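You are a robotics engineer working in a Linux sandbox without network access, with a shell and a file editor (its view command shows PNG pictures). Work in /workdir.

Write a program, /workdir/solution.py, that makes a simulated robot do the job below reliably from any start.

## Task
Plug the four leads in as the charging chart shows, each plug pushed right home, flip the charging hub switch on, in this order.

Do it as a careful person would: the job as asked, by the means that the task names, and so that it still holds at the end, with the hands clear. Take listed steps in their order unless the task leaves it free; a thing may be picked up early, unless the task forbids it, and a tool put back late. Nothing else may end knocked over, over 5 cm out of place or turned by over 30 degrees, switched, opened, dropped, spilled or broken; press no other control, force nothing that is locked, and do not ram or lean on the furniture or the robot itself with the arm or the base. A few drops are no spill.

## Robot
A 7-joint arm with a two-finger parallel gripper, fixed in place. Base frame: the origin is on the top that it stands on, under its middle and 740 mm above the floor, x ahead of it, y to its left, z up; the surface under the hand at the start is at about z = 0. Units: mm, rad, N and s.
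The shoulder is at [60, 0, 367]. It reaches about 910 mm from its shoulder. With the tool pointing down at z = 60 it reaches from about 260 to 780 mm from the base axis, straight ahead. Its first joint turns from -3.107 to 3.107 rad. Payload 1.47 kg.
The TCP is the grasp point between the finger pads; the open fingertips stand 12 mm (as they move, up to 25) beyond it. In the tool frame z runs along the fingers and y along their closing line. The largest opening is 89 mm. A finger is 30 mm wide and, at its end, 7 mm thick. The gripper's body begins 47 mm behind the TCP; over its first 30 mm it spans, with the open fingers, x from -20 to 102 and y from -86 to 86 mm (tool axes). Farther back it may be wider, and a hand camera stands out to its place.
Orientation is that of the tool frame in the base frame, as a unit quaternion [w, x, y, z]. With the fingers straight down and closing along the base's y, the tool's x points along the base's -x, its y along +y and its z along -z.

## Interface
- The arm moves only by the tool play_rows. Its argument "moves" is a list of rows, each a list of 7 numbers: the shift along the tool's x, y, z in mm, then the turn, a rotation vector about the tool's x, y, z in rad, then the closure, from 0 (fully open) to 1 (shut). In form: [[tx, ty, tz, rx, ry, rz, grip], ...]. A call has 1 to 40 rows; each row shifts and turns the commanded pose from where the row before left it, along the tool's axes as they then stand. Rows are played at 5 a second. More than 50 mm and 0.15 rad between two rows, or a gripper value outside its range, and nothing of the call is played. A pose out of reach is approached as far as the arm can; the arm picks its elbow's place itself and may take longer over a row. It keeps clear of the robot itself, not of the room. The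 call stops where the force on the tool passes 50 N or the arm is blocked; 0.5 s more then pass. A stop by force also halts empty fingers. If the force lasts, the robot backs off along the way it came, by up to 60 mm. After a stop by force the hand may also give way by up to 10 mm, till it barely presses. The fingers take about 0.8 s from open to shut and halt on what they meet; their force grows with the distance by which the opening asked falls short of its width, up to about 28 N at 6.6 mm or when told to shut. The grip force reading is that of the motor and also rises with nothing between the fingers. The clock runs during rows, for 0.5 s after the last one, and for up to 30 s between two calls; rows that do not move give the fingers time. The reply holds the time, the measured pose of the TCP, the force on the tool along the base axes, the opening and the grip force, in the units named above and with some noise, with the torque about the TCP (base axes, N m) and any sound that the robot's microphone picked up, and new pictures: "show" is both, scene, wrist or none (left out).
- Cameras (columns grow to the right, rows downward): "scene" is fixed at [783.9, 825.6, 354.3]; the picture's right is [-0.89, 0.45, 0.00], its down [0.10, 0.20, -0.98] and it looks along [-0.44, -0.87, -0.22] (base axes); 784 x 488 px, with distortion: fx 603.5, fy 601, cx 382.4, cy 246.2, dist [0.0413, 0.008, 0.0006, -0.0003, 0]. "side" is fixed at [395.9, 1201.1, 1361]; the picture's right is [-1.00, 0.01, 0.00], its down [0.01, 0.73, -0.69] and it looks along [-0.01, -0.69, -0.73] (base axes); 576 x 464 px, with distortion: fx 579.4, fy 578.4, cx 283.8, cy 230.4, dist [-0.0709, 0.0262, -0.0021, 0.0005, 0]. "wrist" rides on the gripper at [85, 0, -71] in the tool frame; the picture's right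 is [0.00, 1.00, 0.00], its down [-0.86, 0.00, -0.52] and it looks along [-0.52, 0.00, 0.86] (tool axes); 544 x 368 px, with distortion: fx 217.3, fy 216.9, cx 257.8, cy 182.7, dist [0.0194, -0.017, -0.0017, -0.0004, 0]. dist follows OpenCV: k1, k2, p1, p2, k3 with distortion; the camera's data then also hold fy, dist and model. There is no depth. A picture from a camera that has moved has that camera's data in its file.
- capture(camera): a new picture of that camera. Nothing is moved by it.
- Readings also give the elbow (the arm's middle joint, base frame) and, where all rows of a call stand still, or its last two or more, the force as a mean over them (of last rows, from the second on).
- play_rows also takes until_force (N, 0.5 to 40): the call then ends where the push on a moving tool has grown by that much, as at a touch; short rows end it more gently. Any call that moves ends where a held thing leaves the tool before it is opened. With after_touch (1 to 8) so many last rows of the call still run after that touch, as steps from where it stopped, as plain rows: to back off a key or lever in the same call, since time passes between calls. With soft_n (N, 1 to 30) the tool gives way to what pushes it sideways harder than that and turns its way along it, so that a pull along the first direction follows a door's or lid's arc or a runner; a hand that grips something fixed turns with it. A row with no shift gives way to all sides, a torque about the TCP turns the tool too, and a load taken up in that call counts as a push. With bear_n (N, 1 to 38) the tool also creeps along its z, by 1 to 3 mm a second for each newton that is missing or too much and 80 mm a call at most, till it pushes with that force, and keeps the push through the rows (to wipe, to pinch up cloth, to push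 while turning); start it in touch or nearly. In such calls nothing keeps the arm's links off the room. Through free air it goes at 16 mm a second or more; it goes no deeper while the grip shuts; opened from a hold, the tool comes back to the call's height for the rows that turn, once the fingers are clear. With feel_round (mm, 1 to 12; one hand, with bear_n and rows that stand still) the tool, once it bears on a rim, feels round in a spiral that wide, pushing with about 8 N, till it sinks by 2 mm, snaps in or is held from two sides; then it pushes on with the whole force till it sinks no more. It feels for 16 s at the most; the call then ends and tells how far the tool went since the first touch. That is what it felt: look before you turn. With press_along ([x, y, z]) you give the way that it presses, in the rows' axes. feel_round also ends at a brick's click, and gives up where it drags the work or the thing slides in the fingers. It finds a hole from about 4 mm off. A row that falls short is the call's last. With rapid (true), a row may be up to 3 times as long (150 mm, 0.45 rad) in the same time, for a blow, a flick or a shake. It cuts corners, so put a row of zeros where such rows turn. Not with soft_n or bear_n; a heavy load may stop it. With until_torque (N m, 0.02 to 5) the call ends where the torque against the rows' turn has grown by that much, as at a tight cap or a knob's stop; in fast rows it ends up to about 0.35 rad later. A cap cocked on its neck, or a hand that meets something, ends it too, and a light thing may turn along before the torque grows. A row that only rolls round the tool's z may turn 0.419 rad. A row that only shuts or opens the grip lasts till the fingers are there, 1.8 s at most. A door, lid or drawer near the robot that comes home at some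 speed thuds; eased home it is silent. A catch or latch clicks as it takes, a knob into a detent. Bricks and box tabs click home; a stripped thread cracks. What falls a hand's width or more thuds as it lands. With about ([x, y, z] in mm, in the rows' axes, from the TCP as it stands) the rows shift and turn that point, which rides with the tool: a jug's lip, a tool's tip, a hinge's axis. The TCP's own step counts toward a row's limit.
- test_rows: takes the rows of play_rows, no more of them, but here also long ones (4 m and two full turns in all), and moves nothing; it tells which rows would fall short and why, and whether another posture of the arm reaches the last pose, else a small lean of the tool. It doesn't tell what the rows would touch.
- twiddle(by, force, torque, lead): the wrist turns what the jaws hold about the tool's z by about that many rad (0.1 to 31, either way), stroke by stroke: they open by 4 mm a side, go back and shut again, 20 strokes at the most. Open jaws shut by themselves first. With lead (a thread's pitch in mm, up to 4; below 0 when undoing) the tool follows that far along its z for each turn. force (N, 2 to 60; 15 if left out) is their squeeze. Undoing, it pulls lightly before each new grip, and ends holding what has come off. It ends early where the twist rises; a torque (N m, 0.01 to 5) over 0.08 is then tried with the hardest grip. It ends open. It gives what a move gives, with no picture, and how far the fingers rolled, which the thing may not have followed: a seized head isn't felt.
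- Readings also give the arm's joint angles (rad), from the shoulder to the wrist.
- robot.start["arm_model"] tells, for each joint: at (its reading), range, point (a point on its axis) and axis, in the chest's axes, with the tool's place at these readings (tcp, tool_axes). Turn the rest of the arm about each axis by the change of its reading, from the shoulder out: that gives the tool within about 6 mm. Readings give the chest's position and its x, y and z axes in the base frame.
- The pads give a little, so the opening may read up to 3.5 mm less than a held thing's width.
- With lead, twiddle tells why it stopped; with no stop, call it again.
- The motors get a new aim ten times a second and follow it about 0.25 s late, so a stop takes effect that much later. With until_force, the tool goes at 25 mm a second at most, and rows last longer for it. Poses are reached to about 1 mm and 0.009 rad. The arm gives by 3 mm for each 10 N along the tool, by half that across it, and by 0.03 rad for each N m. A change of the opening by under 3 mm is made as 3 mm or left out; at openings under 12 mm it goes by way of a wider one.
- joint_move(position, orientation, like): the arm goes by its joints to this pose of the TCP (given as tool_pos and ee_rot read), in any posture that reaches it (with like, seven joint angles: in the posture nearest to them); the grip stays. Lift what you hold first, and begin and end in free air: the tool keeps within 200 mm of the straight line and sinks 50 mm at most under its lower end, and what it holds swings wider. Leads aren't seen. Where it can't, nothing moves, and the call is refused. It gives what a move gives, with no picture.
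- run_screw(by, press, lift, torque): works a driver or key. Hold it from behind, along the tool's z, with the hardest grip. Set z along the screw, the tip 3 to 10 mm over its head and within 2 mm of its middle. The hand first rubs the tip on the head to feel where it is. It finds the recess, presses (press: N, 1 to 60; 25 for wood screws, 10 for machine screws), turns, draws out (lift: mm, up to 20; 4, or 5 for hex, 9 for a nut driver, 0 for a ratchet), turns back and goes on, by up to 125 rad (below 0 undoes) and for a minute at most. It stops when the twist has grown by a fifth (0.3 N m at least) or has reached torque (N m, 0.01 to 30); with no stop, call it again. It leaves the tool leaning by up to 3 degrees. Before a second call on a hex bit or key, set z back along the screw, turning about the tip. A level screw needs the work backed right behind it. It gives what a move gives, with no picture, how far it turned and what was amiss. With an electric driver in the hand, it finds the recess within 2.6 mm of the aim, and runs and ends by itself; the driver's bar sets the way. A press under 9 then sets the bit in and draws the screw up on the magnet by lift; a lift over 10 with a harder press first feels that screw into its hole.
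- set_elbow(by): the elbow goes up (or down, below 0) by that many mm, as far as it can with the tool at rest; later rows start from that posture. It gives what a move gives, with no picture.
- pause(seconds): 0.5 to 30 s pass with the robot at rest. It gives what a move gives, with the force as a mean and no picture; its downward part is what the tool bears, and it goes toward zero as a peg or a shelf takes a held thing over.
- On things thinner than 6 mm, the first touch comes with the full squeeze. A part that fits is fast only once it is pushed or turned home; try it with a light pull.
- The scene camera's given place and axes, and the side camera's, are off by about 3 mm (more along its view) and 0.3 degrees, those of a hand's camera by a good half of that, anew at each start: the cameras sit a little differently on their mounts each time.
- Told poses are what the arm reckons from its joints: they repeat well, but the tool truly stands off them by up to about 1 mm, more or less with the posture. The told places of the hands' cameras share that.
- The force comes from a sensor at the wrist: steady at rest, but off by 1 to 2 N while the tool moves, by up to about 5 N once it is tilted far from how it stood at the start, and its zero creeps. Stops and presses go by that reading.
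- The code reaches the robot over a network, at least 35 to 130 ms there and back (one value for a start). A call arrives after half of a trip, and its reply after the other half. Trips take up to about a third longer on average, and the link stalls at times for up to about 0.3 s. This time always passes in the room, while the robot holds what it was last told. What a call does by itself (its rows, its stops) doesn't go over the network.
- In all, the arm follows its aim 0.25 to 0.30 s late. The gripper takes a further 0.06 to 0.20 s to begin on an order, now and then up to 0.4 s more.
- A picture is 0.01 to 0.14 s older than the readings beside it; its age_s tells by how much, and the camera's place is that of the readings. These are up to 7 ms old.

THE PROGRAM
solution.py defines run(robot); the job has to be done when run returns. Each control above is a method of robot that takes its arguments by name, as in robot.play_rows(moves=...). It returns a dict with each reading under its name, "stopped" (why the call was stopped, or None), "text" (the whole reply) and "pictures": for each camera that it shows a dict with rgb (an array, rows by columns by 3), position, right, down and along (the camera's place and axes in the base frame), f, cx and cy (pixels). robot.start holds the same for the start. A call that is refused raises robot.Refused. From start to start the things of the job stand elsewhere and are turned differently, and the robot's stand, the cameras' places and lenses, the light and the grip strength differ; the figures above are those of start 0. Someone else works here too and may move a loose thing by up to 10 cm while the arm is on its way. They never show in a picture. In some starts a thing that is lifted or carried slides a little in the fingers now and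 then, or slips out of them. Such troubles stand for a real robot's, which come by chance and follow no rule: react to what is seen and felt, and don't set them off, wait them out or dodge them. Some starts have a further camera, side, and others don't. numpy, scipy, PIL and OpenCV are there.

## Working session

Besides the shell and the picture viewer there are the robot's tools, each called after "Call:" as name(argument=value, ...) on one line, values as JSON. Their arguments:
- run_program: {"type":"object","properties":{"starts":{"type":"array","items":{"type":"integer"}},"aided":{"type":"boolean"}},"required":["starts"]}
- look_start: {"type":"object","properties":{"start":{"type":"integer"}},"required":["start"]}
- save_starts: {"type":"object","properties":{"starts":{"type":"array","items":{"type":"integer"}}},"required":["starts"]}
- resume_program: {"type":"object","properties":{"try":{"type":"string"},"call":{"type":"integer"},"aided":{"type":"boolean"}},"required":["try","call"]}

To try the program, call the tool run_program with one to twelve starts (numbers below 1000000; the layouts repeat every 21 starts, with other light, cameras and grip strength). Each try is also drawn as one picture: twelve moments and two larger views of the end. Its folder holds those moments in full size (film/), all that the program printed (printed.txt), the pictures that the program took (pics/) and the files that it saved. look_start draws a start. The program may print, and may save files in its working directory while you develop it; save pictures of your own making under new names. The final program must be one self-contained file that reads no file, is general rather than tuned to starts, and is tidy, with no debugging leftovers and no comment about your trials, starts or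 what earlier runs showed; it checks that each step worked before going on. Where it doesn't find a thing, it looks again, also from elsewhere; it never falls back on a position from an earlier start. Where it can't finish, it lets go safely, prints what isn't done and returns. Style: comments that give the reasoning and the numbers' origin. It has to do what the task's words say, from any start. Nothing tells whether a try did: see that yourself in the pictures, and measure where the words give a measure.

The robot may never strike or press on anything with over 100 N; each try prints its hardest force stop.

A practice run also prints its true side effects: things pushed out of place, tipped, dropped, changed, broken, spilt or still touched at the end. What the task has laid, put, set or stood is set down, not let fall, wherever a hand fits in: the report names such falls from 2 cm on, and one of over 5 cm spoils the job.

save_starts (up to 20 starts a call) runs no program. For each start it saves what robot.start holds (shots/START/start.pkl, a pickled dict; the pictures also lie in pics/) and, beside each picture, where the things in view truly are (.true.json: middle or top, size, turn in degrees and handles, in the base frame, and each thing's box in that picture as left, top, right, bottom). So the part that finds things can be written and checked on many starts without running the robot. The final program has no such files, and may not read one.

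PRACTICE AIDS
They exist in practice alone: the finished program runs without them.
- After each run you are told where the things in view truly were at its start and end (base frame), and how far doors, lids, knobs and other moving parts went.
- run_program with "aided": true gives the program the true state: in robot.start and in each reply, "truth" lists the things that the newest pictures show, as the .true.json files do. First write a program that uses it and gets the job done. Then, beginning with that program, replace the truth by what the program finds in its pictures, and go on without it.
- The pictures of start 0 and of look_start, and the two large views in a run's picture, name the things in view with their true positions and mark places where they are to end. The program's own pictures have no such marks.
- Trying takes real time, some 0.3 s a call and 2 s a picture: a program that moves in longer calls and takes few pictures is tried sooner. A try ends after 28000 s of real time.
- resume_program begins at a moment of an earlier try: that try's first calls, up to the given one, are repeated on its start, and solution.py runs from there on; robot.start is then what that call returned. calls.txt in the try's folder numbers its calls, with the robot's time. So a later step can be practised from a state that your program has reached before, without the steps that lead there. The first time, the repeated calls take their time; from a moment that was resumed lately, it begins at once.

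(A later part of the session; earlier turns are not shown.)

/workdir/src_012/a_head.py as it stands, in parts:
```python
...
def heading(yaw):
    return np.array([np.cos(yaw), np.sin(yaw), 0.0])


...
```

```bash
cd /workdir && cat src/g_job.py dev_rec.py dev_job.py build.sh sum.sh seg.sh
```

```text
# ---------------------------------------------------------------- getting about and looking

class Worker:
    """The arm with what it knows of the table: moves clear of things and takes pictures."""

    def __init__(self, robot):
        self.arm = Arm(robot)
        self.first_view = View(robot.start["pictures"]["wrist"])
        self.arm.camera_shift = camera_shift(self.first_view, self.arm)
        self.white = table_colour(self.first_view)
        self.station = None
        self.colours = []
        self.touches = [0.0]    # heights at which the table was felt; it is told to be at about 0

    def log(self, *words):
        pass

    @property
    def table(self):
        return float(np.median(self.touches))

    def look(self, tag=""):
        view = self.arm.look()
        if self.colours:
            paint(view, self.white, self.colours)
        return view

    def clearance(self, poses, gap=None, held=None):
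        if self.station is None:    # nothing on the table is taller than the chart, 265
            return min(place[2] for place, _ in poses) - 290
        return self.station.clearance(poses, self.arm.gap if gap is None else gap, held)

    def swing_is_clear(self, first, last):
        """Whether the hand stays clear while the joints go evenly from one posture to the other."""
        count = int(3 + np.abs(last - first).max() / 0.12)
        poses = [self.arm.kinematics.forward(joints)[:2] for joints in np.linspace(first, last, count)]
        places = np.array([place for place, _ in poses])
        lower = places[[0, -1], 2].min()
        # The robot refuses a swing that sinks by 50 or strays by 200.
        return (places[:, 2].min() > max(min(lower - 12, 130), lower - 45)
                and np.linalg.norm(places - np.linspace(places[0], places[-1], count), axis=1).max() < 180
                and self.clearance(poses) > min(25.0, self.clearance([poses[0], poses[-1]]) - 4))

    def stops(self, first, last, splits):
        """Postures that lead from the first to the last by clear swings; None if there are none."""
        if self.swing_is_clear(first, last):
            return [last]
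        kinematics = self.arm.kinematics
        halfway = (kinematics.forward(first)[0] + kinematics.forward(last)[0]) / 2
        outward = -self.station.inward if self.station else np.zeros(3)
        clear_of_foot = max(0.0, 300 - np.linalg.norm(halfway[:2])) * unit(halfway * [1, 1, 0])
        for up, out in ((40, 30), (130, 70), (200, 130), (260, 30)) if splits else ():
            middle = kinematics.nudged((first + last) / 2, halfway + up * UP + out * outward + clear_of_foot)
            if self.clearance([kinematics.forward(middle)[:2]]) > 15:
                before = self.stops(first, middle, splits - 1)
                after = before and self.stops(middle, last, splits - 1)
                if after:
                    return before + after
        return None

    def off_foot(self, place):
        """The way along the row that leads away from the robot's foot."""
        return self.station.left * np.sign(self.station.left @ place)

    def rise(self, height):
        """Lifts the hand; near the robot's foot it also moves off, or the elbow would have to fold too far."""
        near = max(0.0, 340 - np.linalg.norm(self.arm.aim[:2]))
        self.arm.shift(height * UP + (1.2 * near * self.off_foot(self.arm.aim) if self.station else 0))

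    def travel(self, place, axes, may_flip=True):
        """Goes to a pose by the joints, so that the arm arrives in a known posture."""
        arm = self.arm
        goal = arm.kinematics.posture(place, axes, may_flip)
        if goal is None or self.clearance([(place, axes)]) < 8:
            raise Trouble("out of reach")
        last = goal if goal[3] < FOLD else arm.kinematics.nudged(goal, place + 30 * UP)     # rows do the rest
        for rise in (0, 80, 110):
            if rise:
                self.rise(np.clip(450 - arm.place[2], 0, rise))
            stops = next(filter(None, (self.stops(arm.joints, last, splits) for splits in (1, 2, 3))), [])
            self.log("travel", rise, len(stops))
            try:
                for joints in stops:
                    arm.take_posture(*((place, axes) if joints is goal else arm.kinematics.forward(joints)[:2]), joints)
                    if arm.stopped:
                        self.log("travel stopped", arm.stopped)
                        break
            except arm.robot.Refused as e:
                self.log("refused", joints, arm.joints, str(e)[:150])
            line = [(place, axes)]
            if (stops and not arm.is_at(place, axes) and not arm.stopped
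                    and self.clearance(along_path((arm.aim, arm.aim_axes), line)) > 6 and arm.reaches(line)):
                arm.move(line)
            if arm.is_at(place, axes):
                return
        raise Trouble("no clear way for the arm")

    def rolls(self, place, angles):
        """Rolls about the plugs' way that ease the reach: the wrist comes nearer at far places and goes off at near ones."""
        return np.sign(self.station.left @ place) * np.sign(np.linalg.norm(place[:2]) - 450) * np.array(angles)

    def look_from(self, camera, turns, tag=""):
        """A picture with the camera at a place, in the first of the hand's turns that the arm can take."""
        for axes in turns:
            try:
                self.travel(camera - axes @ CAMERA_AT, axes)
            except Trouble:
                continue
            return self.look(tag)
        return None

    def look_at_row(self, left, out, up, lean, tag=""):
        """A picture toward the row from a place in its axes."""
        camera = self.station.at(left, out, up)
        turns = [tool_frame(self.station.yaw, lean, roll) for roll in self.rolls(camera, (0, 0.3, 0.6))]
        return self.look_from(camera, turns, tag)

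    # ---- learning the station

    def find_hub(self):
        """Looks down from several places till the hub shows, then measures its ports from the front."""
        stands = [None] + [(np.array([x, y, 450.0]), yaw) for x, y in ((360, 100), (360, -120), (480, 0), (360, 300))
                           for yaw in (-0.8, 0.3)]
        for stand in stands:
            self.station = None
            view = self.look_from(stand[0], [tool_frame(stand[1], -0.2)], "find") if stand else self.look("find")
            self.station = spot_hub(view) if view else None
            if self.station is None:
                continue
            for left, out, up in ((0, 165, 115), (50, 150, 100), (-50, 150, 130)):
                view = self.look_at_row(left, out, up, 0.5, "hub")
                measured = measure_hub(view, self.station) if view else None
                if measured:
                    self.station = measured
                    return
        raise Trouble("the hub was not found")

    def find_chart(self):
        """The chart leans behind the hub; its rows give the leads' colours and the docks' names."""
        for left, out, up in ((20, 15, 330), (-60, 25, 350), (100, 25, 350), (20, 70, 400), (-140, 50, 380), (190, 50, 380)):
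            view = self.look_at_row(left, out, up, 0.55, "chart")
            rows = read_chart(view, self.white) if view else None
            if rows:
                self.colours = [colour for colour, _ in rows]
                return [name for _, name in rows]
        raise Trouble("the chart could not be read")

    def find_docks(self, names):
        """Looks along the row on both sides of the hub till every name of the chart is found on a dock."""
        seen = []
        for left, out, up in ((260, 180, 130), (-260, 155, 135), (190, 200, 150), (-190, 180, 150),
                              (330, 160, 110), (-320, 150, 110)):
            view = self.look_at_row(left, out, up, 0.5 if left > 0 else 0.33, "docks")
            seen += spot_docks(view, self.station) if view else []
            scores = np.array([[likeness(name, dock.label) for name in names] for dock in seen]).reshape(-1, len(names))
            scores = np.where(scores == scores.max(1, keepdims=True), scores, 0)
            if len(seen) and scores.max(0).min() > 0.6:     # a wrong name matches by 0.5 at most, the right one by 0.8
                docks = [seen[k] for k in scores.argmax(0)]
                if min(np.linalg.norm(a.place - b.place) for a, b in itertools.combinations(docks, 2)) > 50:
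                    return docks
        raise Trouble("not all docks were found")

    def learn_station(self):
        self.find_hub()
        docks = self.find_docks(self.find_chart())
        hub = self.station
        # All sockets are level: where the docks' rays pass that height, the row's long line is found.
        level = hub.origin[2] + SOCKET_HEIGHT
        places = [d.seen_from + (d.place - d.seen_from) * (level - d.seen_from[2]) / (d.place[2] - d.seen_from[2]) for d in docks]
        lefts, outs, _ = hub.local(np.array(places + [hub.origin])).T
        station = self.station = Station(hub.origin * [1, 1, 0], hub.yaw + np.arctan(np.polyfit(lefts, outs, 1)[0]))
        station.ports = [Socket(f"hub port {k + 1}", WIDE, station.at(left, 0, SOCKET_HEIGHT)) for k, left in enumerate(PORTS_AT)]
        station.docks = docks
        for row, (port, dock) in enumerate(zip(station.ports, docks)):
            ray = dock.place - dock.seen_from
            dock.place = dock.seen_from + ray * ((station.origin - dock.seen_from) @ station.inward / (ray @ station.inward))
            dock.place[2] = SOCKET_HEIGHT
            dock.name = f"the dock of chart row {row + 1}"
            port.colour = dock.colour = row

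    # ---- finding the plugs

    def seated(self, socket):
        return Plug(socket.colour, socket.shape, socket.place, self.station.yaw)

    def loose_plugs(self, view, colour):
        """The lead's plugs that are not in yet, as far as the picture shows them: {socket: plug}."""
        sockets = [s for s in self.station.sockets if s.colour == colour]

        def usable(points):
            ok = self.station.local(points)[..., 1] > 2
            for socket in sockets:
                if socket.filled:
                    shown = view.on_plane(view.pixel(self.seated(socket).middle), points[0, 0], UP)
                    ok &= np.linalg.norm(points - shown, axis=-1) > 20
            return ok

        def cost(plugs):
            found = [plug for plug in plugs if plug]
            if len(found) == 2 and np.linalg.norm(found[0].middle - found[1].middle) < 11:
                return np.inf
            return sum(plug.misfit if plug else 0.4 for plug in plugs)

        wanted = [s for s in sockets if not s.filled]
        options = [[plug.fitted([view], self.table) for plug in spot_plugs(view, colour, s.shape, self.table, usable)]
                   + [None] for s in wanted]
        return {s: plug for s, plug in zip(wanted, min(itertools.product(*options), key=cost)) if plug}

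    def survey(self, enough):
        """The loose plugs, {socket: (plug, view)}; looks from more places till enough are found."""
        found = {}
        wanted = [s for s in self.station.sockets if not s.filled]
        for left, out in ((0, 120), (0, 300), (230, 130), (-230, 120), (120, 60), (-120, 60)):
            view = self.look_at_row(left, out, 390, -0.3, "survey")
            for colour in {s.colour for s in wanted if s not in found} if view else ():
                seen = self.loose_plugs(view, colour)
                if len(seen) >= sum(s.colour == colour for s in found):
                    found.update({s: (plug, view) for s, plug in seen.items()})
            if enough(found) or len(found) == len(wanted):
                break
        return found

    def look_down_on(self, point, yaw, tag=""):
        """A close picture from straight above a point, if possible with the hand turned to yaw."""
        ways = [yaw, *(self.station.yaw + np.array([0, -1.3, -2.2, 1.2])), yaw_of(point)]
        for height, lean, way in itertools.product((190, 270, 350), (-0.3, -0.05, 0.3), ways):
            view = self.look_from(np.r_[point[:2], height], [tool_frame(way, lean)], tag)
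            if view:
                return view
        raise Trouble("no place to look from")

    def examine(self, socket, plug):
        """Finds a plug again from close above; someone may have moved it since it was seen."""
        for _ in range(3):
            view = self.look_down_on(plug.at(-BODY - 5), plug.yaw, "top")
            seen = self.loose_plugs(view, socket.colour).get(socket) or plug.fitted([view], self.table)
            if seen.shown < 0.5:    # a poor outline may be due to cables nearby, but its colour has to be there
                break
            self.log("top", seen)
            if np.linalg.norm(seen.middle - plug.middle) < 30:
                return seen, view
            plug = seen
        raise Trouble("the plug is not where it was seen")

    def stands_out(self, socket, view):
        """How far a socket's plug stands out from home in a picture; None if there is no plug."""
        seated = self.seated(socket)
        plug = seated.fitted([view], socket.place[2] - socket.shape.height / 2)
        out, aside, _ = (seated.place - plug.place) @ seated.axes
        self.log("check", socket.name, out, aside, plug.misfit)
        # One that has dropped to the table seems, from the camera's side, to stand out by more than its tip.
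        in_line = abs(aside) < 4 and abs(wrap(plug.yaw - seated.yaw)) < 0.3
        return out if plug.misfit < 0.35 and in_line and out < socket.shape.tip + 1.5 else None


# ======== development only ========
import pickle
class Rec:
    def __init__(s,robot):
        s._r=robot; s.start=robot.start; s.Refused=robot.Refused; s.log=[]; s.tag=''; s.last=robot.start; s.truth={}; s.n=0; s.k=0; s.extra=None
        s._t(robot.start)
    def _t(s,rep):
        for t in rep.get('truth') or []: s.truth[t['name']]=t
    def __getattr__(s,name):
        f=getattr(s._r,name)
        def g(**k):
            s.n+=1
            rep=f(**k); s._t(rep)
            if 'tool_pos' in rep: s.last=rep
            if name=='capture':
                pic=dict(rep['pictures'][k['camera']]); pic['rgb']=cv2.imencode('.png',np.asarray(pic['rgb']),[cv2.IMWRITE_PNG_COMPRESSION,1])[1]
                e=dict(tag=s.tag,n=s.n,cam=k['camera'],pic=pic,p=s.last['tool_pos'],q=s.last['ee_rot'],gap=s.last['finger_gap'],truth=rep.get('truth'),t=s.last['time_s'],extra=s.extra); s.k+=1
                with open('log.pkl','ab') as fh: pickle.dump(e,fh)
            return rep
        return g
U_=np.array([.70711,.70711,0]);N_=np.array([-.70711,.70711,0])
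NAMES=['orange','teal','red','purple']
COL=[.85*np.exp(1j*np.radians(25)),.67*np.exp(1j*np.radians(-173.6)),1.05*np.exp(1j*np.radians(-.6)),.51*np.exp(1j*np.radians(-107))]
def tplug(t):
    sh={'wide':WIDE,'narrow':NARROW,'round':ROUND}[t['name'].split()[1]]; yaw=np.radians(t['yaw']+90)
    return Plug(NAMES.index(t['name'].split()[0]),sh,np.array(t['centre'],float)+{'wide':15.5,'narrow':17,'round':15}[sh.name]*heading(yaw),yaw)
class Dev(Job):
    def log(s,*w):
        r=s.arm.robot; o=[]
        for x in w:
            if isinstance(x,Plug):
                t=r.truth.get(f'{NAMES[x.colour]} {x.shape.name} plug'); 
                x=f"<{NAMES[x.colour]} {x.shape.name} {s.station.local(x.middle)[:2].round()} yaw {np.degrees(wrap(x.yaw)):.0f} mis {x.misfit:.2f}"+(f" | err {((x.place-tplug(t).place)@x.axes).round(1)} tilt {t['tilt']} z {t['foot_top_z']}>" if t else '>')
            elif isinstance(x,np.ndarray): x=str(x.astype(float).round(2 if np.abs(np.nan_to_num(x)).max()<4 else 1).tolist()).replace(",","")
            elif isinstance(x,float): x=round(float(x),2)
            elif isinstance(x,str) and x.startswith('stopped'): x='STOP '+x[15:40]
            o.append(str(x))
        with open('dev.txt','a') as f: f.write(f"{r.n:4d} {r.last['time_s']:6.1f} "+' '.join(o)+'\n')
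    def look(s,tag=''):
        r=s.arm.robot; r.tag=tag; r.extra=dict(shift=s.arm.camera_shift,held=(lambda h:h and (h.colour,h.shape.name,h.place,h.axes))(getattr(s,'held',None)))
        v=Job.look(s,tag); s.log('pic',r.k-1,tag)
        if tag in('lifted','ready'):
            h=s.held; t=r.truth.get(f'{NAMES[h.colour]} {h.shape.name} plug')
            if t: A=s.arm.axes@h.axes; s.log('true',(np.array(t['centre'])-h.front(s.arm))@A+[{'wide':15.5,'narrow':17,'round':15}[h.shape.name],0,0],90-t['tilt'])
        return v
MAXTRIES=30
def run(robot):
    r=Rec(robot); j=Dev(r); a=j.arm; ok=None; np.random.seed(1)
    try:
        j.learn_station(); st=j.station
        if 'charging hub switch' in r.truth:
            sw=np.array(r.truth['charging hub switch']['centre'],float); sw[2]=0; T=Station(sw+60*U_+46*N_,-np.pi/4)
            j.log('station',np.degrees(st.yaw),*[T.local(s.place) for s in st.sockets[::3]+st.docks],[d.shape.name for d in st.docks])
        for s,n in zip(st.sockets,'port1 port2 port3 port4 baby tooth face night'.split()): s.name=n
        a.grip(27)
        ok=j.plug_all() and j.switch_on(); j.look_at_row(0,120,390,-.3,'end')
        print(ok,[s.name for s in st.sockets if not s.home],sum(s.failures for s in st.sockets))
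    except Exception:
        import traceback; j.log(traceback.format_exc()); print('CRASH')
#!/bin/sh
# dev build: sh build.sh dev_job.py ; final: sh build.sh
cd /workdir
if [ -n "$1" ]; then cat src/*.py dev_rec.py "$@" > solution.py; else cat src/*.py > solution.py; fi
python3 -m py_compile solution.py
#!/bin/sh
for d in runs/$1_*; do printf "%s: " ${d##*start}; grep -E " next |TROUBLE|lay out|finish|pic .* behind| try |Error|draw out" $d/dev.txt | awk '{ if ($3=="next") {k++; printf " %d:%s", k,$4} else if ($3=="lay") printf "(L%d)",$6; else if ($3=="draw") printf "(d)"; else if ($3=="try") printf "."; else if ($3=="pic") printf "B"; else if ($3=="finish") printf ($5=="True"?"+":"-"); else {n=NF; printf "[%s %s]", $(n-1),$n} }' | sed -E 's/(\[[a-z ]*\])\1\1+/\1.../g' | cut -c1-${2:-420}; echo " | $(tail -1 $d/printed.txt | cut -c1-80) $(tail -1 $d/dev.txt | cut -c5-11)"; done
#!/bin/sh
# seg.sh RUN N : log of the N-th attempt, compact
awk -v n=$2 '$3=="next"{k++} k==n' runs/$1/dev.txt | cut -c1-4,12-330 | sed 's/  */ /g; s/STOP.*//; s/\[ /[/g' | grep -v " pic [0-9]* \(survey\)\| travel 0 [1-9]\| next .*{" | sed "s/ tilt 90//; s/\.0\b//g" | awk '{ if ($2=="push") printf "%s%s%s ", $3,$4","$5","$6,$9$10; else if ($2=="pic") printf "#%s ",$3; else {$1=""; printf "|%s ", $0}}'; echo
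```

```bash
cd /workdir && sed -n 1,250p src/h_work.py
```

```text
# ---------------------------------------------------------------- the job

LEAD_REACH = 370.0      # a plug can lie this far from its lead's other socket: 440 of cable, less the bends
PULL_LIMIT = 4.5        # a carry stops at this pull; a plug may come out of its socket from 5 N on
FLAT = 1.0              # a plug that lies flat is gripped to within this of its width
GRIP_PUSH = 19.0        # pushed harder than about 27 N, a plug slides in the fingers
FULL_PUSH = 44.0        # plugs need 35 N and some for friction; the robot stops by itself at 50
ROLLS = (0.0, 0.25, 0.45, 0.6, 0.75)    # of the hand about a plug's axis, where it cannot reach upright
# Where to try, left and up, when the tip meets the face: a honeycomb, as a socket takes a tip from 1.3 off.
SEARCH = ((0, 0), (0, 2), (0, -2), (-1.8, 1), (1.8, 1), (-1.8, -1), (1.8, -1),
          (0, 4), (-1.8, 3), (1.8, 3), (0, -4), (-1.8, -3), (1.8, -3))


class Job(Worker):

    # ---- taking and laying down

    def can_take(self, grasp):
        return (self.clearance([grasp.raised(0), grasp.raised(HOVER / 2)], grasp.opening) > 2
                and self.clearance([grasp.raised(HOVER)], grasp.opening) > 8
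                and self.arm.kinematics.posture(*grasp.raised(HOVER)) is not None)

    def take(self, grasp, stand_off):
        """Lowers the open fingers till they feel the table, and shuts them. Gives the pose before shutting."""
        arm = self.arm
        arm.opening = grasp.opening
        arm.move([grasp.raised(HOVER), grasp.raised(45)])
        arm.move([grasp.raised(18)], until_force=3)
        self.settle(grasp.raised(16))
        arm.shift(-21 * UP, step=4, until_force=2.5)
        felt = arm.place[2] - grasp.place[2] + grasp.table + 0.7        # the arm gives by that much at the touch
        self.log("touch", (arm.place - grasp.place) @ frame(grasp.yaw), arm.force, arm.stopped)
        if abs(felt - self.table) < 2:
            self.touches.append(felt)
        elif felt - self.table > stand_off:
            arm.move([grasp.raised(HOVER)])
            raise Trouble("a finger landed on something")
        arm.shift(0.7 * UP)
        pose = arm.place, arm.axes
        arm.grip(0.0)
        self.log("gap", arm.gap)
        return pose

    def let_go(self, opening):
        self.arm.grip(opening)
        self.arm.shift(-22 * self.arm.axes[:, 2])
        self.rise(45)

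    def lower_and_let_go(self, rise=0.7):
        self.arm.shift(-(self.arm.place[2] - self.table) * UP, until_force=2.5)
        self.arm.shift(rise * UP)
        self.let_go(self.arm.gap + 9)

    def lift(self, grasp, plug, view):
        """Lifts what is held; from under another lead it is first drawn out backward."""
        front = np.linalg.norm(plug.place[:2] - grasp.point[:2]) + plug.shape.tip
        ahead = plane_grid(np.r_[plug.at(plug.shape.tip)[:2], self.table + 8], -heading(plug.yaw),
                           heading(plug.yaw + np.pi / 2), np.arange(-2, max(front - 10, 16)), np.arange(-8, 9))
        away = (grasp.place + 6 * UP - (front + 12) * heading(plug.yaw), grasp.axes)
        if view.sample(view.leads - view.layers[plug.colour], ahead).sum() > 12 and self.clearance([away]) > 3:
            self.log("draw out")
            self.arm.move([away], until_force=PULL_LIMIT)
        return self.arm.shift((grasp.place[2] + CARRY - 5 - self.arm.aim[2]) * UP, until_force=PULL_LIMIT)

    def open_places(self, plug, pivot, slack, least, overview):
        """Shifts and spins of the hand, best first, that bring a plug to free table with its cable trailing.

        Pushed back into its own cable a plug ends up tilted, so it is swung about a pivot on that cable.
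        With slack, the fingers hold the pivot, and the plug is dragged along by so much cable."""
        anchors = [s.place for s in self.station.sockets if s.colour == plug.colour and s.filled]
        clutter = overview.leads - 0.6 * overview.layers[plug.colour] + 0.15 * (1 - overview.free)
        options = []
        for reach, way in itertools.product(least + np.array([0, 25, 50, 85, 130, 190]), np.arange(16) * np.pi / 8):
            shift = reach * heading(way)
            line = (plug.middle - pivot + (-shift if slack else shift)) * [1, 1, 0]
            middle = pivot + shift + slack * unit(line) if slack else plug.middle + shift
            spare = np.linalg.norm(line) - (slack + least if slack else np.linalg.norm(plug.middle - pivot))
            spin = wrap(yaw_of(line) - yaw_of(plug.middle - pivot))
            yaw = yaw_of(line) if slack else plug.yaw + spin
            around = plane_grid(np.r_[middle[:2], self.table + 2], heading(yaw), heading(yaw + np.pi / 2),
                                np.arange(-36, 29, 2), np.arange(-26, 27, 2))
            out, radius = self.station.local(middle)[1], np.linalg.norm(middle[:2])
            limits = [80 - out, out - 300, 330 - radius, radius - 700]
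            limits += [np.linalg.norm((pivot + shift if slack else middle) - anchor) + slack - LEAD_REACH for anchor in anchors]
            cost = (4 * overview.sample(clutter, around).sum() + 5 * np.maximum(limits, 0).sum()
                    + (4.0 if slack else 1.2) * max(-spare, 0) + 0.25 * reach + 12 * abs(spin)
                    + 150 * max(0.0, 1.0 - abs(wrap(yaw - yaw_of(middle) - 1.6))))      # there the last joint's range ends
            options.append((cost, shift, np.clip(spin, -1.6, 1.6), Grasp(middle - 6 * heading(yaw), yaw, plug.shape.width, 3.0, self.table)))
        return [option[1:] for option in sorted(options, key=lambda option: option[0])]

    def lay_down(self, plug, pivot, slack, least, overview, roll=0.0):
        """Carries what is held to a place where the plug can be taken well, rolls it if asked, and lets go."""
        arm = self.arm
        tips = arm.aim + (finger_reach(arm.gap) - 8) * arm.aim_axes[:, 2]
        for shift, spin, next_grasp in self.open_places(plug, pivot, slack, least, overview)[:40]:
            rolled = turn(spin * UP) @ turn(roll * heading(plug.yaw))
            over = tips + shift + rolled @ (arm.aim - tips), rolled @ arm.aim_axes
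            down = over[0] - (tips[2] - self.table - 8 - 14 * abs(roll)) * UP, over[1]
            if (self.clearance(along_path((arm.aim, arm.aim_axes), [over, down])[1:]) > 2 and self.can_take(next_grasp)
                    and arm.reaches([over, down])):
                self.log("lay down", self.station.axes @ shift, spin, roll)
                arm.move([over], until_force=PULL_LIMIT)
                break
        else:
            self.log("no place", arm.joints, arm.why[:300])
        self.look("laid")
        self.lower_and_let_go(0.7 + 4 * abs(roll))

    def lay_out(self, socket, plug, view, overview):
        """Takes a plug that lies badly wherever the fingers fit, by its body or its cable, and lays it in the open."""
        cable = follow_cable([view, overview], plug, self.table, 260)
        spots = [(plug.at(-back), plug.yaw, 0, view, 0.3 * abs(back - HOLD_AT)) for back in (HOLD_AT, 4, 12, 27)]
        spots += [(*spot, 6 + 0.15 * spot[2] + 40 * bool(plug.roll)) for spot in cable[1:]]
        tilts = ((0, 0), (0.2, 0), (-0.2, 0), (0.4, 0), (-0.4, 0), (0, 0.2), (0, -0.2))
        options = []
        for (point, yaw, slack, seen_in, cost), spare, flip, (lean, roll) in itertools.product(spots, (5, 3), (0, np.pi), tilts):
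            if roll and (slack or spare > 3):       # rolled fingers don't get low enough for a cable
                continue
            low_corner = -25 * lean * heading(yaw + flip)       # leaning fingers pinch with that corner only
            grasp = Grasp(point - low_corner, yaw + flip, CABLE if slack else plug.width, spare, self.table, lean, roll)
            cost += grasp.litter(seen_in, plug) + flip + 5 - spare + 15 * abs(lean) + 30 * abs(roll)
            cost += 15 * sum(np.linalg.norm(grasp.point - tried) < 12 for tried in socket.tried)
            options.append((cost, grasp, slack))
        options.sort(key=lambda option: option[0])
        cost, grasp, slack = next((option for option in options if self.can_take(option[1])), [None] * 3)
        if grasp is None:
            raise Trouble("the hand does not fit at the plug")
        self.log("lay out", cost, grasp.width, np.linalg.norm(grasp.point - plug.place))
        socket.tried.append(grasp.point)
        self.arm.opening = grasp.opening
        self.travel(*grasp.raised(HOVER))
        self.take(grasp, 7.0)
        start, gap, roll = self.arm.aim, self.arm.gap, 0.0
        if gap < 1.5:
            self.let_go(grasp.opening)
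            raise Trouble("the fingers caught nothing")
        if not slack and not plug.shape.round and 8 < gap and abs(gap - plug.shape.width) > FLAT:
            # On edge or cornerwise: roll it over, each way in turn, since a twisted cable rolls it back from one.
            roll = 0.7 * (-1) ** socket.tumbles
            socket.tumbles += 1
        self.lift(grasp, plug, view)
        moved = (self.arm.aim - start) * [1, 1, 0]
        pivot = grasp.point if slack else cable[min(6, len(cable) - 1)][0] if len(cable) > 3 else plug.at(-100)
        lifted = Plug(plug.colour, plug.shape, plug.place + moved, plug.yaw)
        self.lay_down(lifted, pivot + moved, slack, 0.0 if roll else 45.0, overview, roll)

    def put_back(self, held, overview):
        """Lays a held plug on free table, to be taken afresh."""
        arm = self.arm
        if arm.gap < 3:
            return self.let_go(held.shape.width + 9)
        arm.shift((self.table + CARRY - held.front(arm)[2]) * UP, until_force=PULL_LIMIT)
        plug = Plug(held.colour, held.shape, held.front(arm), yaw_of(arm.axes @ held.axes[:, 0]))
        upright = held.tool_pose(plug.place, frame(plug.yaw))
        for out in (0, 60, 120, 180):       # a hand that is rolled to reach far has to come nearer first
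            pose = upright[0] - out * unit(plug.place * [1, 1, 0]), upright[1]
            if self.clearance([pose]) > 2 and arm.reaches([pose]):
                arm.move([pose], until_force=PULL_LIMIT)
                break
        plug = Plug(held.colour, held.shape, held.front(arm), plug.yaw)
        self.lay_down(plug, plug.at(-140), 0, 0.0, overview)

    # ---- carrying and pushing home

    def before(self, socket, held, out, left=0.0, up=0.0, roll=0.0):
        """The tool's pose with the plug's tip that far out from its socket."""
        front = socket.place + np.array([left, out + held.shape.tip, up + self.table]) @ self.station.axes
        return held.tool_pose(front, frame(self.station.yaw, roll))

    def route(self, socket, held, start):
        """A clear way that the arm can follow from the lifted plug to its socket, the roll and the tip's last distance."""
        short = wrap(self.station.yaw - yaw_of(start[1] @ held.axes[:, 0]))
        # The last joint turns against the yaw; where its range ends, the hand goes round the long way.
        sweeps = sorted((short, short - np.sign(short) * 2 * np.pi), key=lambda sweep: max(abs(self.arm.joints[6] - sweep), 3.0))
        cramped = bool(np.linalg.norm(socket.place[:2]) < 330)  # there the camera comes close to the robot's foot
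        rolls = self.rolls(socket.place, ROLLS if held.shape.round else ROLLS[:1])
        detours = [-wide * self.station.inward for wide in (0, 70, 140)] + [90 * self.off_foot(socket.place)] * cramped
        for sweep, roll, out in itertools.product(sweeps, rolls, (10, 6, 3) if cramped else (10,)):
            over = self.before(socket, held, out if cramped else out + 4, up=CARRY - SOCKET_HEIGHT, roll=roll)
            ends = [over, self.before(socket, held, out, roll=roll)]
            half = turn(sweep / 2 * UP) @ start[1]
            for by in detours:
                poses = [(start[0] + by, start[1]), ((start[0] + over[0]) / 2 + by, half), (over[0] + by, over[1])] + ends
                if self.clearance(along_path(start, poses[:-1]), held.shape.width, held.points()) < 4:
                    continue
                if self.arm.reaches([start] + poses + [self.before(socket, held, -held.shape.tip - 22, roll=roll)]):
                    self.log("route", np.degrees(sweep), roll, out, self.station.axes @ by)
                    return poses, roll, out
        raise Trouble("no way to the socket")

    def settle(self, pose):
        """Moves till the measured pose is the one asked for: pushes leave the robot's aim a little off."""
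        arm = self.arm
        arm.move([pose], step=10)
        for _ in range(2):
            miss = pose[0] - arm.place
            if np.linalg.norm(miss) < 0.8:
                break
            arm.shift(0.7 * miss)

    def push(self, limit, play, give_up):
        """Pushes inward in small steps till the snap or the limit, then eases off; gives way to side loads by up to play."""
        arm, inward, rest = self.arm, self.station.inward, self.arm.force
        across = self.station.axes[[0, 2]]
        # The arm gives by 0.3 mm for each newton at 500 from its shoulder, and by the lever's square elsewhere.
        gain = 0.2 * min(np.linalg.norm((arm.place - arm.kinematics.points[1])[:2]) / 500, 1.1) ** 2
        first = arm.place
        arm.shift(22 * inward, step=2, until_force=4)
        for _ in range(22):
            force, stray = arm.force - rest, across @ (arm.place - first)
            push = -force @ inward
            self.log("  push", round(self.station.local(arm.place)[1], 1), self.station.axes @ force, stray, arm.sounds)
            if arm.heard("snap") or push > limit or give_up(push):
                break
            give = np.clip(gain * across @ force, -play - stray, play - stray)
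            arm.shift(2.5 * inward + np.clip(give, -1.0, 1.0) @ across)
        arm.move([(arm.place, arm.aim_axes)], step=8)

    def enter(self, socket, held, roll, out):
        """Gets the tip into its socket, trying round it where it meets the face, and pushes as the grip allows."""
        arm = self.arm

        def depth():
            return (held.front(arm) - socket.place) @ self.station.inward + held.shape.tip

        def stuck(push):    # a tip that has entered goes on by 2 mm or more as the push grows to 11 N
            depths.append(depth())
            return depths[-1] > held.shape.tip + 3 or (push > 11 and not entered())

        def entered():
            return arm.heard("snap") or depths[-1] > min(depths[0] + 1.3, 2.5)

        for left, up in SEARCH:
            self.settle(self.before(socket, held, min(out, 6), left, up, roll))
            arm.sounds, depths = "", []
            self.log("try", left, up, self.station.local(arm.place)[1] + depth())
            self.push(GRIP_PUSH, 3.0, stuck)
            if entered():
                return
        self.settle(self.before(socket, held, out, roll=roll))
        raise Trouble("the tip did not find its socket")

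    def push_from_behind(self, socket):
        """Pushes a plug that sticks in its socket by its shoulders, with the fingers either side of the cable."""
        arm, station = self.arm, self.station
        behind = socket.place + self.table * UP - (socket.shape.tip + BODY + 5 + FINGER_HALF) * station.inward
        arm.grip(socket.shape.width + 9)
        for roll, lean in itertools.product(self.rolls(socket.place, ROLLS), (0.06, LEAN, -0.08)):
```

```bash
cd /workdir && sed -n 251,480p src/h_work.py
```

```text
            axes = tool_frame(station.yaw, lean, roll)
            place = behind - (finger_reach(0) - 7.5) * axes[:, 2]
            if np.linalg.norm(place - arm.place) > 55:
                try:
                    self.travel(place + 55 * UP, axes)
                except Trouble:
                    continue
            if arm.reaches([(place - 3 * station.inward, axes), (place + 40 * station.inward, axes)]):
                break
        else:
            raise Trouble("no room behind the plug")
        self.log("behind", roll, lean)
        arm.move([(place, axes)], until_force=6)
        self.settle((place, axes))
        arm.grip(7.0)       # the strain relief is 7 thick at the body
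        if arm.gap > 9.5:
            raise Trouble("the fingers did not get behind the plug")
        self.look("behind")
        arm.sounds = ""
        self.push(FULL_PUSH, 1.5, lambda push: station.local(arm.place)[1] < BODY + FINGER_HALF - 6)
        arm.shift(-2 * station.inward)

    def check_hold(self, held, tag):
        """Makes sure that the plug sits in the fingers as it did; gives the picture."""
        for step in (12 * UP, -12 * UP):    # a cable in the background may mislead one picture, but not both
            view = self.look(tag)
            slide = held.slide(view)
            self.log("slide", slide, self.arm.gap)
            # A plug that sits well shows its ends within 4 pixels of these offsets, whatever the light.
            if np.abs(slide - [-0.7, -1.3]).max() < 5 and self.arm.gap > held.shape.width - 3:
                return view
            self.arm.shift(step)
        raise Trouble("the plug has slipped")

    def pick_up(self, socket, plug, view):
        """Takes a plug for plugging in; None if it does not lie well for that."""
        arm = self.arm
        grasps = [Grasp(plug.at(-HOLD_AT), plug.yaw, plug.shape.width, spare, self.table) for spare in (5.0, 3.0)]
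        litter = [grasp.litter(view, plug) for grasp in grasps]
        self.log("litter", np.array(litter))
        grasp = grasps[1] if litter[0] > litter[1] + 3 else grasps[0]
        if min(litter) > 10 or plug.misfit > 0.2 or plug.roll or socket.failures % 4 == 3 or not self.can_take(grasp):
            return None
        arm.opening = grasp.opening
        try:
            self.travel(*grasp.raised(HOVER), may_flip=np.linalg.norm(socket.place[:2]) < 620)
        except Trouble:
            return None
        again = plug.fitted([self.look("hover")], self.table)
        self.log("hover", again)
        if again.misfit > 0.3 or np.linalg.norm(again.middle - plug.middle) > 12:
            raise Trouble("the plug has been moved")
        # The slanting view shifts a raised plug along its length, so that comes from the view from above.
        rise = (again.place - plug.place) @ plug.axes[:, 0]
        plug = Plug(plug.colour, plug.shape, again.place - rise * plug.axes[:, 0], again.yaw)
        if rise > 3:
            return None
        for lean in (LEAN, LEAST_LEAN):
            grasp = Grasp(plug.at(-HOLD_AT), plug.yaw, plug.shape.width, (grasp.opening - grasp.width) / 2, self.table, lean)
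            try:
                self.route(socket, Held(plug, grasp.place, grasp.axes), grasp.raised(CARRY - 5))
                break
            except Trouble:
                pass
        else:
            return None
        held = Held(plug, *self.take(grasp, 2.5))
        if abs(arm.gap - grasp.width) > FLAT:
            self.let_go(grasp.opening + 2)
            return None
        self.lift(grasp, plug, view)
        return held

    def plug_in(self, socket, plug, overview):
        arm = self.arm
        plug, view = self.examine(socket, plug)
        held = self.pick_up(socket, plug, view)
        if held is None:
            socket.failures += 1
            return self.lay_out(socket, plug, view, overview)
        self.held = held
        try:
            self.check_hold(held, "lifted")
            poses, roll, out = self.route(socket, held, (arm.aim, arm.aim_axes))
            if not arm.move(poses, until_force=PULL_LIMIT):
                self.log(arm.stopped, arm.force)
                raise Trouble("the lead is caught")
            view = self.check_hold(held, "ready")
            # Seen between the fingers the socket's side offset is exact; its height is better known from the table.
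            seen = spot_socket(view, self.station, socket, 4.5)
            aside = 0.0 if seen is None else np.clip((seen - socket.place) @ self.station.left, -2.5, 2.5)
            self.log("seen", None if seen is None else self.station.axes @ (seen - socket.place))
            socket.place = socket.place + aside * self.station.left
            self.enter(socket, held, roll, out)
        except Trouble:
            self.look("trouble")
            self.put_back(held, overview)
            raise
        socket.filled = True
        self.finish(socket, arm.heard("snap"))

    def finish(self, socket, snapped=False):
        """Pushes a plug that sticks in its socket right home, unless it has snapped in already, and leaves it."""
        try:
            if not snapped:
                self.push_from_behind(socket)
            socket.home = self.arm.heard("snap")
            self.log("finish", socket.name, socket.home)
        finally:
            self.let_go(socket.shape.width + 9)
            self.arm.sounds = ""

    # ---- the whole job

    def check(self, sockets):
        """Looks down on plugs that should be in, and notes those that are out or not right home."""
        for group in ([s for s in sockets if s in self.station.ports],
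                      [s for s in sockets if self.station.local(s.place)[0] > HUB_HALF],
                      [s for s in sockets if self.station.local(s.place)[0] < -HUB_HALF]):
            if not group:
                continue
            left = self.station.local(np.mean([s.place for s in group], 0))[0]
            views = (self.look_at_row(left - back * np.sign(left), out, up, 0.0, "check")
                     for back, out, up in ((0, 125, 200), (60, 130, 220), (120, 140, 260)))
            outs = {}
            for view in filter(None, views):
                outs.update({socket: self.stands_out(socket, view) for socket in group})
                group = [socket for socket in group if outs[socket] is None or outs[socket] > 3.5]
                if not group:
                    break
            for socket, out in outs.items():
                if socket in group:
                    socket.filled, socket.home = out is not None, False

    def next_plug(self, last):
        """Goes lead by lead, those next to the row first, since later cables pass over them.

        The hub's end goes first: that is the shorter way, and it doesn't take a cable across itself."""
        sockets = self.station.sockets
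        begun = [s for s in sockets if not s.filled and s.failures < 5 and last and s.colour == last.colour]
        found = self.survey(lambda found: bool(begun) and all(s in found for s in begun))
        if not found:
            raise Trouble("no loose plug is in sight")

        def cost(socket):
            plug, view = found[socket]
            litter = Grasp(plug.at(-HOLD_AT), plug.yaw, plug.shape.width, 3.0, self.table).litter(view, plug)
            row = plane_grid(self.station.at(0, -8, HUB_TOP), self.station.left, self.station.inward,
                             np.arange(-380, 380, 2.0), np.arange(0, 8, 2.0))
            draped = (view.sample(view.layers[socket.colour], row) > 0.8).sum() > 3
            lead = [found[s][0] for s in found if s.colour == socket.colour]
            ahead = [self.station.axes @ (other.middle - socket.place) for other in lead if other is not plug]
            buries = any(abs(left) < 45 and out < 130 for left, out, _ in ahead)    # its cable would hang over the other plug
            return (0.5 * min(litter, 100) + 100 * plug.misfit + 30 * max(socket.failures - 4, 0) - 100 * draped
                    - 200 * (socket in begun) - 30 * (socket in self.station.ports) + 60 * buries
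                    + 0.6 * np.mean([self.station.local(other.middle)[1] for other in lead]))

        socket = min(found, key=cost)
        self.log("next", socket.name, {s.name[-7:]: round(cost(s)) for s in found})
        return socket, *found[socket]

    def plug_all(self):
        """True once all eight plugs have snapped home and are seen to be so."""
        sockets = self.station.sockets
        last = None
        for _ in range(MAXTRIES):
            socket = None
            try:
                if self.arm.heard("pop") or all(s.home for s in sockets):
                    self.arm.sounds = ""
                    self.check([s for s in sockets if s.filled])
                    if all(s.home for s in sockets):
                        return True
                short = [s for s in sockets if s.filled and not s.home]
                if short:
                    self.check(short[:1])
                    if short[0].filled:
                        self.finish(short[0])
                    continue
                socket, plug, overview = self.next_plug(last)
                last = socket
                self.plug_in(socket, plug, overview)
            except Trouble as trouble:
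                self.log("TROUBLE", trouble)
                if socket:
                    socket.failures += 1
        return False

    def rocker_shown(self, tag):
        """How many pixels of the red rocker the camera sees."""
        view = self.look(tag)
        tint = chroma(cv2.GaussianBlur(view.rgb, (0, 0), 0.7), self.white)
        red = (np.abs(np.angle(tint)) < 0.25) & (np.abs(tint) > 0.45)
        corners = np.array(list(itertools.product((-14, 14), (-18, 18), (-8, 4)))) + SWITCH_AT
        shown = inside(view.pixel(corners @ self.station.axes + self.station.origin), np.argwhere(red)[:, ::-1]) > 0
        self.log("rocker", shown.sum())
        return shown.sum()

    def switch_on(self):
        """Presses the rocker's raised near end down with the edge of the shut fingers; True once it stays down."""
        arm = self.arm
        arm.grip(0.0)
        axes = tool_frame(self.station.yaw, 0.4)
        place = self.station.at(*SWITCH_AT + [0, 9, 1 + self.table]) - axes @ [FINGER_HALF, 0, finger_reach(0)]
        clear = place + 60 * UP - 40 * self.station.inward, axes
        self.travel(*clear)
        off = self.rocker_shown("switch0")
        for out in (0, 2, -1.5, 3.5):       # pressing this end again can never switch it off
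            arm.move([(place + 15 * UP, axes)])
            self.settle((place + 5 * UP - out * self.station.inward, axes))
            arm.sounds, rest = "", arm.force[2]
            arm.shift(-10 * UP, step=0.5, until_force=1.5)
            touch = arm.place[2]
            for _ in range(24):
                push, sunk = arm.force[2] - rest, touch - arm.place[2]
                self.log("switch", self.station.axes @ (arm.place - place), arm.force, arm.sounds)
                # Its end sinks by 3 and clicks on the way; it may need 35 N, and is at its stop when the push grows again.
                if push > 40 or (push > 8 and sunk > 1.5 and arm.heard("click")):
                    break
                arm.shift(-1.2 * UP)
            arm.move([(place + 15 * UP, axes), clear])
            if self.rocker_shown("switch1") > 1.15 * off:   # tipped toward the camera, it shows 30 % more
                return True
        return False
```

```bash
cd /workdir && python3 - <<'E'
s=open('dev_rec.py').read()
old="90-t['tilt'])\n        return v"
assert old in s
s=s.replace(old,"90-t['tilt'],'UPSIDE' if not h.shape.round and heading(np.radians(t['yaw']+90))@A[:,0]<0 else '')\n        return v")
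open('dev_rec.py','w').write(s)
E
sh build.sh dev_job.py
```

```text
Traceback (most recent call last):
  File "<stdin>", line 3, in <module>
AssertionError
```

Call:
run_program(starts=[20,5,6,16], aided=true)

```text
start 20: the program ran to its end; ended at 1085 s after 881 calls; force stops 0; side effects: none; picture: runs/017_start20/film.png
truly, at the start (base frame, mm): teal lead middle [550.0, 387.0, 2.0]; teal wide plug middle [506.0, 265.0, 5.0], turned 170.0 degrees; teal round plug middle [549.0, 257.0, 6.0], turned 170.0 degrees; orange lead middle [191.0, 167.0, 3.0]; orange wide plug middle [261.0, 276.0, 5.0], turned -42.0 degrees; orange narrow plug middle [292.0, 246.0, 5.0], turned -46.0 degrees; purple lead middle [420.0, 406.0, 2.0]; purple wide plug middle [322.0, 321.0, 5.0], turned 141.0 degrees; purple round plug middle [356.0, 293.0, 6.0], turned 141.0 degrees; red lead middle [255.0, 136.0, 3.0]; red wide plug middle [380.0, 178.0, 5.0], turned -75.0 degrees; red narrow plug middle [382.0, 134.0, 5.0], turned -82.0 degrees; charging hub switch middle [487.0, 65.0, 56.0], turned to -0.0 degrees (shut 0.0, open 20.0); charging chart middle [660.0, -23.0, 133.0], turned -135.0 degrees
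truly, at the end (base frame, mm): teal lead middle [545.0, 350.0, 12.0]; teal wide plug middle [500.0, 167.0, 30.0], turned -139.0 degrees; teal round plug middle [722.0, 388.0, 30.0], turned -134.0 degrees; orange lead middle [507.0, 321.0, 18.0]; orange wide plug middle [528.0, 194.0, 30.0], turned -136.0 degrees; orange narrow plug middle [643.0, 311.0, 30.0], turned -134.0 degrees; purple lead middle [313.0, 132.0, 14.0]; purple wide plug middle [443.0, 108.0, 30.0], turned -134.0 degrees; purple round plug middle [327.0, -7.0, 30.0], turned -138.0 degrees; red lead middle [431.0, 270.0, 22.0]; red wide plug middle [472.0, 138.0, 30.0], turned -139.0 degrees; red narrow plug middle [360.0, 263.0, 8.0], turned -30.0 degrees; charging hub switch middle [487.0, 65.0, 56.0], turned to -0.0 degrees (shut 0.0, open 20.0); charging chart middle [660.0, -23.0, 133.0], turned -135.0 degrees
truly, parts that move: charging hub switch turns from 0 (shut) to 20 (open) degrees: -0 at the start, -0 to -0 on the way, -0 at the end
False ['face'] 22

start 5: the program ran to its end; ended at 493 s after 395 calls; force stops 0; side effects: none; picture: runs/017_start5/film.png
truly, at the start (base frame, mm): teal lead middle [535.0, 504.0, 2.0]; teal wide plug middle [489.0, 385.0, 5.0], turned 165.0 degrees; teal round plug middle [530.0, 372.0, 6.0], turned 169.0 degrees; orange lead middle [335.0, 253.0, 7.0]; orange wide plug middle [449.0, 320.0, 5.0], turned -82.0 degrees; orange narrow plug middle [454.0, 276.0, 5.0], turned -82.0 degrees; purple lead middle [457.0, 522.0, 2.0]; purple wide plug middle [366.0, 429.0, 5.0], turned 135.0 degrees; purple round plug middle [396.0, 410.0, 6.0], turned 148.0 degrees; red lead middle [277.0, 182.0, 2.0]; red wide plug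 middle [357.0, 285.0, 5.0], turned -47.0 degrees; red narrow plug middle [386.0, 252.0, 5.0], turned -47.0 degrees; charging hub switch middle [487.0, 136.0, 56.0], turned to -0.0 degrees (shut 0.0, open 20.0); charging chart middle [723.0, 130.0, 133.0], turned -136.0 degrees
truly, at the end (base frame, mm): teal lead middle [543.0, 415.0, 15.0]; teal wide plug middle [500.0, 236.0, 30.0], turned -136.0 degrees; teal round plug middle [722.0, 458.0, 30.0], turned -134.0 degrees; orange lead middle [513.0, 398.0, 17.0]; orange wide plug middle [528.0, 264.0, 30.0], turned -135.0 degrees; orange narrow plug middle [643.0, 382.0, 30.0], turned -134.0 degrees; purple lead middle [290.0, 167.0, 13.0]; purple wide plug middle [442.0, 179.0, 30.0], turned -132.0 degrees; purple round plug middle [326.0, 63.0, 29.0], turned -134.0 degrees; red lead middle [296.0, 167.0, 14.0]; red wide plug middle [471.0, 208.0, 30.0], turned -134.0 degrees; red narrow plug middle [248.0, -13.0, 29.0], turned -139.0 degrees; charging hub switch middle [486.0, 136.0, 56.0], turned to 20.0 degrees (shut 0.0, open 20.0); charging chart middle [723.0, 130.0, 133.0], turned -136.0 degrees
truly, parts that move: charging hub switch turns from 0 (shut) to 20 (open) degrees: -0 at the start, -0 to 20 on the way, 20 at the end
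True [] 1

start 6: the program ran to its end; ended at 589 s after 457 calls; force stops 0; side effects: none; picture: runs/017_start6/film.png
truly, at the start (base frame, mm): teal lead middle [753.0, 218.0, 2.0]; teal wide plug middle [646.0, 157.0, 5.0], turned 116.0 degrees; teal round plug middle [665.0, 117.0, 6.0], turned 116.0 degrees; orange lead middle [350.0, 146.0, 2.0]; orange wide plug middle [453.0, 226.0, 5.0], turned -62.0 degrees; orange narrow plug middle [473.0, 186.0, 5.0], turned -62.0 degrees; purple lead middle [586.0, 244.0, 2.0]; purple wide plug middle [513.0, 137.0, 5.0], turned 155.0 degrees; purple round plug middle [552.0, 118.0, 6.0], turned 155.0 degrees; red lead middle [311.0, -79.0, 2.0]; red wide plug middle [431.0, -30.0, 5.0], turned -77.0 degrees; red narrow plug middle [440.0, -73.0, 5.0], turned -77.0 degrees; charging hub switch middle [593.0, -41.0, 56.0], turned to -0.0 degrees (shut 0.0, open 20.0)
truly, at the end (base frame, mm): teal lead middle [649.0, 236.0, 13.0]; teal wide plug middle [606.0, 59.0, 30.0], turned -136.0 degrees; teal round plug middle [828.0, 281.0, 30.0], turned -134.0 degrees; orange lead middle [621.0, 221.0, 15.0]; orange wide plug middle [634.0, 88.0, 30.0], turned -136.0 degrees; orange narrow plug middle [750.0, 205.0, 30.0], turned -135.0 degrees; purple lead middle [413.0, 10.0, 16.0]; purple wide plug middle [548.0, 2.0, 30.0], turned -133.0 degrees; purple round plug middle [433.0, -114.0, 30.0], turned -135.0 degrees; red lead middle [396.0, -15.0, 15.0]; red wide plug middle [577.0, 31.0, 30.0], turned -133.0 degrees; red narrow plug middle [354.0, -191.0, 30.0], turned -136.0 degrees; charging hub switch middle [592.0, -41.0, 56.0], turned to 20.0 degrees (shut 0.0, open 20.0);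 charging chart middle [842.0, -47.0, 133.0], turned -137.0 degrees
truly, parts that move: charging hub switch turns from 0 (shut) to 20 (open) degrees: -0 at the start, -0 to 20 on the way, 20 at the end
True [] 4

start 16: the program ran to its end; ended at 835 s after 633 calls; force stops 0; side effects: none; picture: runs/017_start16/film.png
truly, at the start (base frame, mm): teal lead middle [720.0, 281.0, 2.0]; teal wide plug middle [612.0, 208.0, 5.0], turned 134.0 degrees; teal round plug middle [642.0, 176.0, 6.0], turned 134.0 degrees; orange lead middle [220.0, -63.0, 2.0]; orange wide plug middle [260.0, 61.0, 5.0], turned -28.0 degrees; orange narrow plug middle [299.0, 40.0, 5.0], turned -28.0 degrees; purple lead middle [509.0, 346.0, 2.0]; purple wide plug middle [409.0, 263.0, 5.0], turned 140.0 degrees; purple round plug middle [442.0, 234.0, 6.0], turned 140.0 degrees; red lead middle [378.0, -22.0, 2.0]; red wide plug middle [407.0, 105.0, 5.0], turned -22.0 degrees; red narrow plug middle [447.0, 87.0, 5.0], turned -22.0 degrees; charging hub switch middle [522.0, -41.0, 56.0], turned to -0.0 degrees (shut 0.0, open 20.0); charging chart middle [657.0, -174.0, 133.0], turned -136.0 degrees
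truly, at the end (base frame, mm): teal lead middle [591.0, 232.0, 14.0]; teal wide plug middle [535.0, 61.0, 30.0], turned -139.0 degrees; teal round plug middle [758.0, 282.0, 30.0], turned -135.0 degrees; orange lead middle [546.0, 230.0, 12.0]; orange wide plug middle [563.0, 88.0, 30.0], turned -136.0 degrees; orange narrow plug middle [678.0, 205.0, 30.0], turned -132.0 degrees; purple lead middle [340.0, -41.0, 12.0]; purple wide plug middle [478.0, 2.0, 30.0], turned -134.0 degrees; purple round plug middle [362.0, -114.0, 29.0], turned -135.0 degrees; red lead middle [322.0, -22.0, 12.0]; red wide plug middle [506.0, 31.0, 30.0], turned -133.0 degrees; red narrow plug middle [283.0, -190.0, 30.0], turned -138.0 degrees; charging hub switch middle [522.0, -41.0, 56.0], turned to 20.0 degrees (shut 0.0, open 20.0); charging chart middle [657.0, -174.0, 133.0], turned -136.0 degrees
truly, parts that move: charging hub switch turns from 0 (shut) to 20 (open) degrees: -0 at the start, -0 to 20 on the way, 20 at the end
True [] 17
```

```bash
cd /workdir; grep -n "90-t" dev_rec.py | cut -c1-400; sh sum.sh 017 900
```

```text
16:  1:port2.B+ 2:tooth[was seen] 3:tooth[was seen] 4:tooth[was seen] 5:tooth[was seen] 6:tooth[was seen] 7:tooth[was seen] 8:tooth[was seen] 9:tooth[was seen] 10:tooth[was seen] 11:tooth[was seen] 12:face.+ 13:port3.+ 14:port1(L17) 15:port1.+ 16:baby(L14)(d) 17:baby..+ 18:tooth(L4) 19:port4(L17) 20:port4.+ 21:night(L11)(d) 22:night(L4)(d) 23:night.B+ 24:tooth(L11) 25:tooth.B+
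 | True [] 17   834.5
20:  1:port2.+ 2:tooth.+ 3:port3.+ 4:face(L14) 5:face(L14) 6:face.B- 7:face(L9)[the arm] 8:face(L9) 9:port1.+ 10:baby(L4) 11:baby(L14) 12:baby(L14) 13:baby(L4) 14:baby(L4)(d) 15:port4(L17) 16:port4.+ 17:night(L11) 18:night.+ 19:face(L14)(d) 20:face(L14) 21:baby[has slipped] 22:baby[has slipped] 23:face(L9) 24:baby(L14) 25:baby[has slipped] 26:face(L14) 27:baby.+ 28:face(L9) 29:face(L9)
 | False ['face'] 22  1084.7
5:  1:port2.+ 2:tooth.+ 3:baby(d).+ 4:port1.+ 5:port4.+ 6:night.B-B+ 7:face(L14) 8:face.+ 9:port3.+
 | True [] 1   492.5
6:  1:port2.+ 2:tooth[has slipped] 3:tooth.+ 4:port3.+ 5:face(L14) 6:face.B+ 7:port4.+ 8:night(L4)(d) 9:night.+ 10:port1.+ 11:baby(L4)(d) 12:baby..+
 | True [] 4   589.2
```

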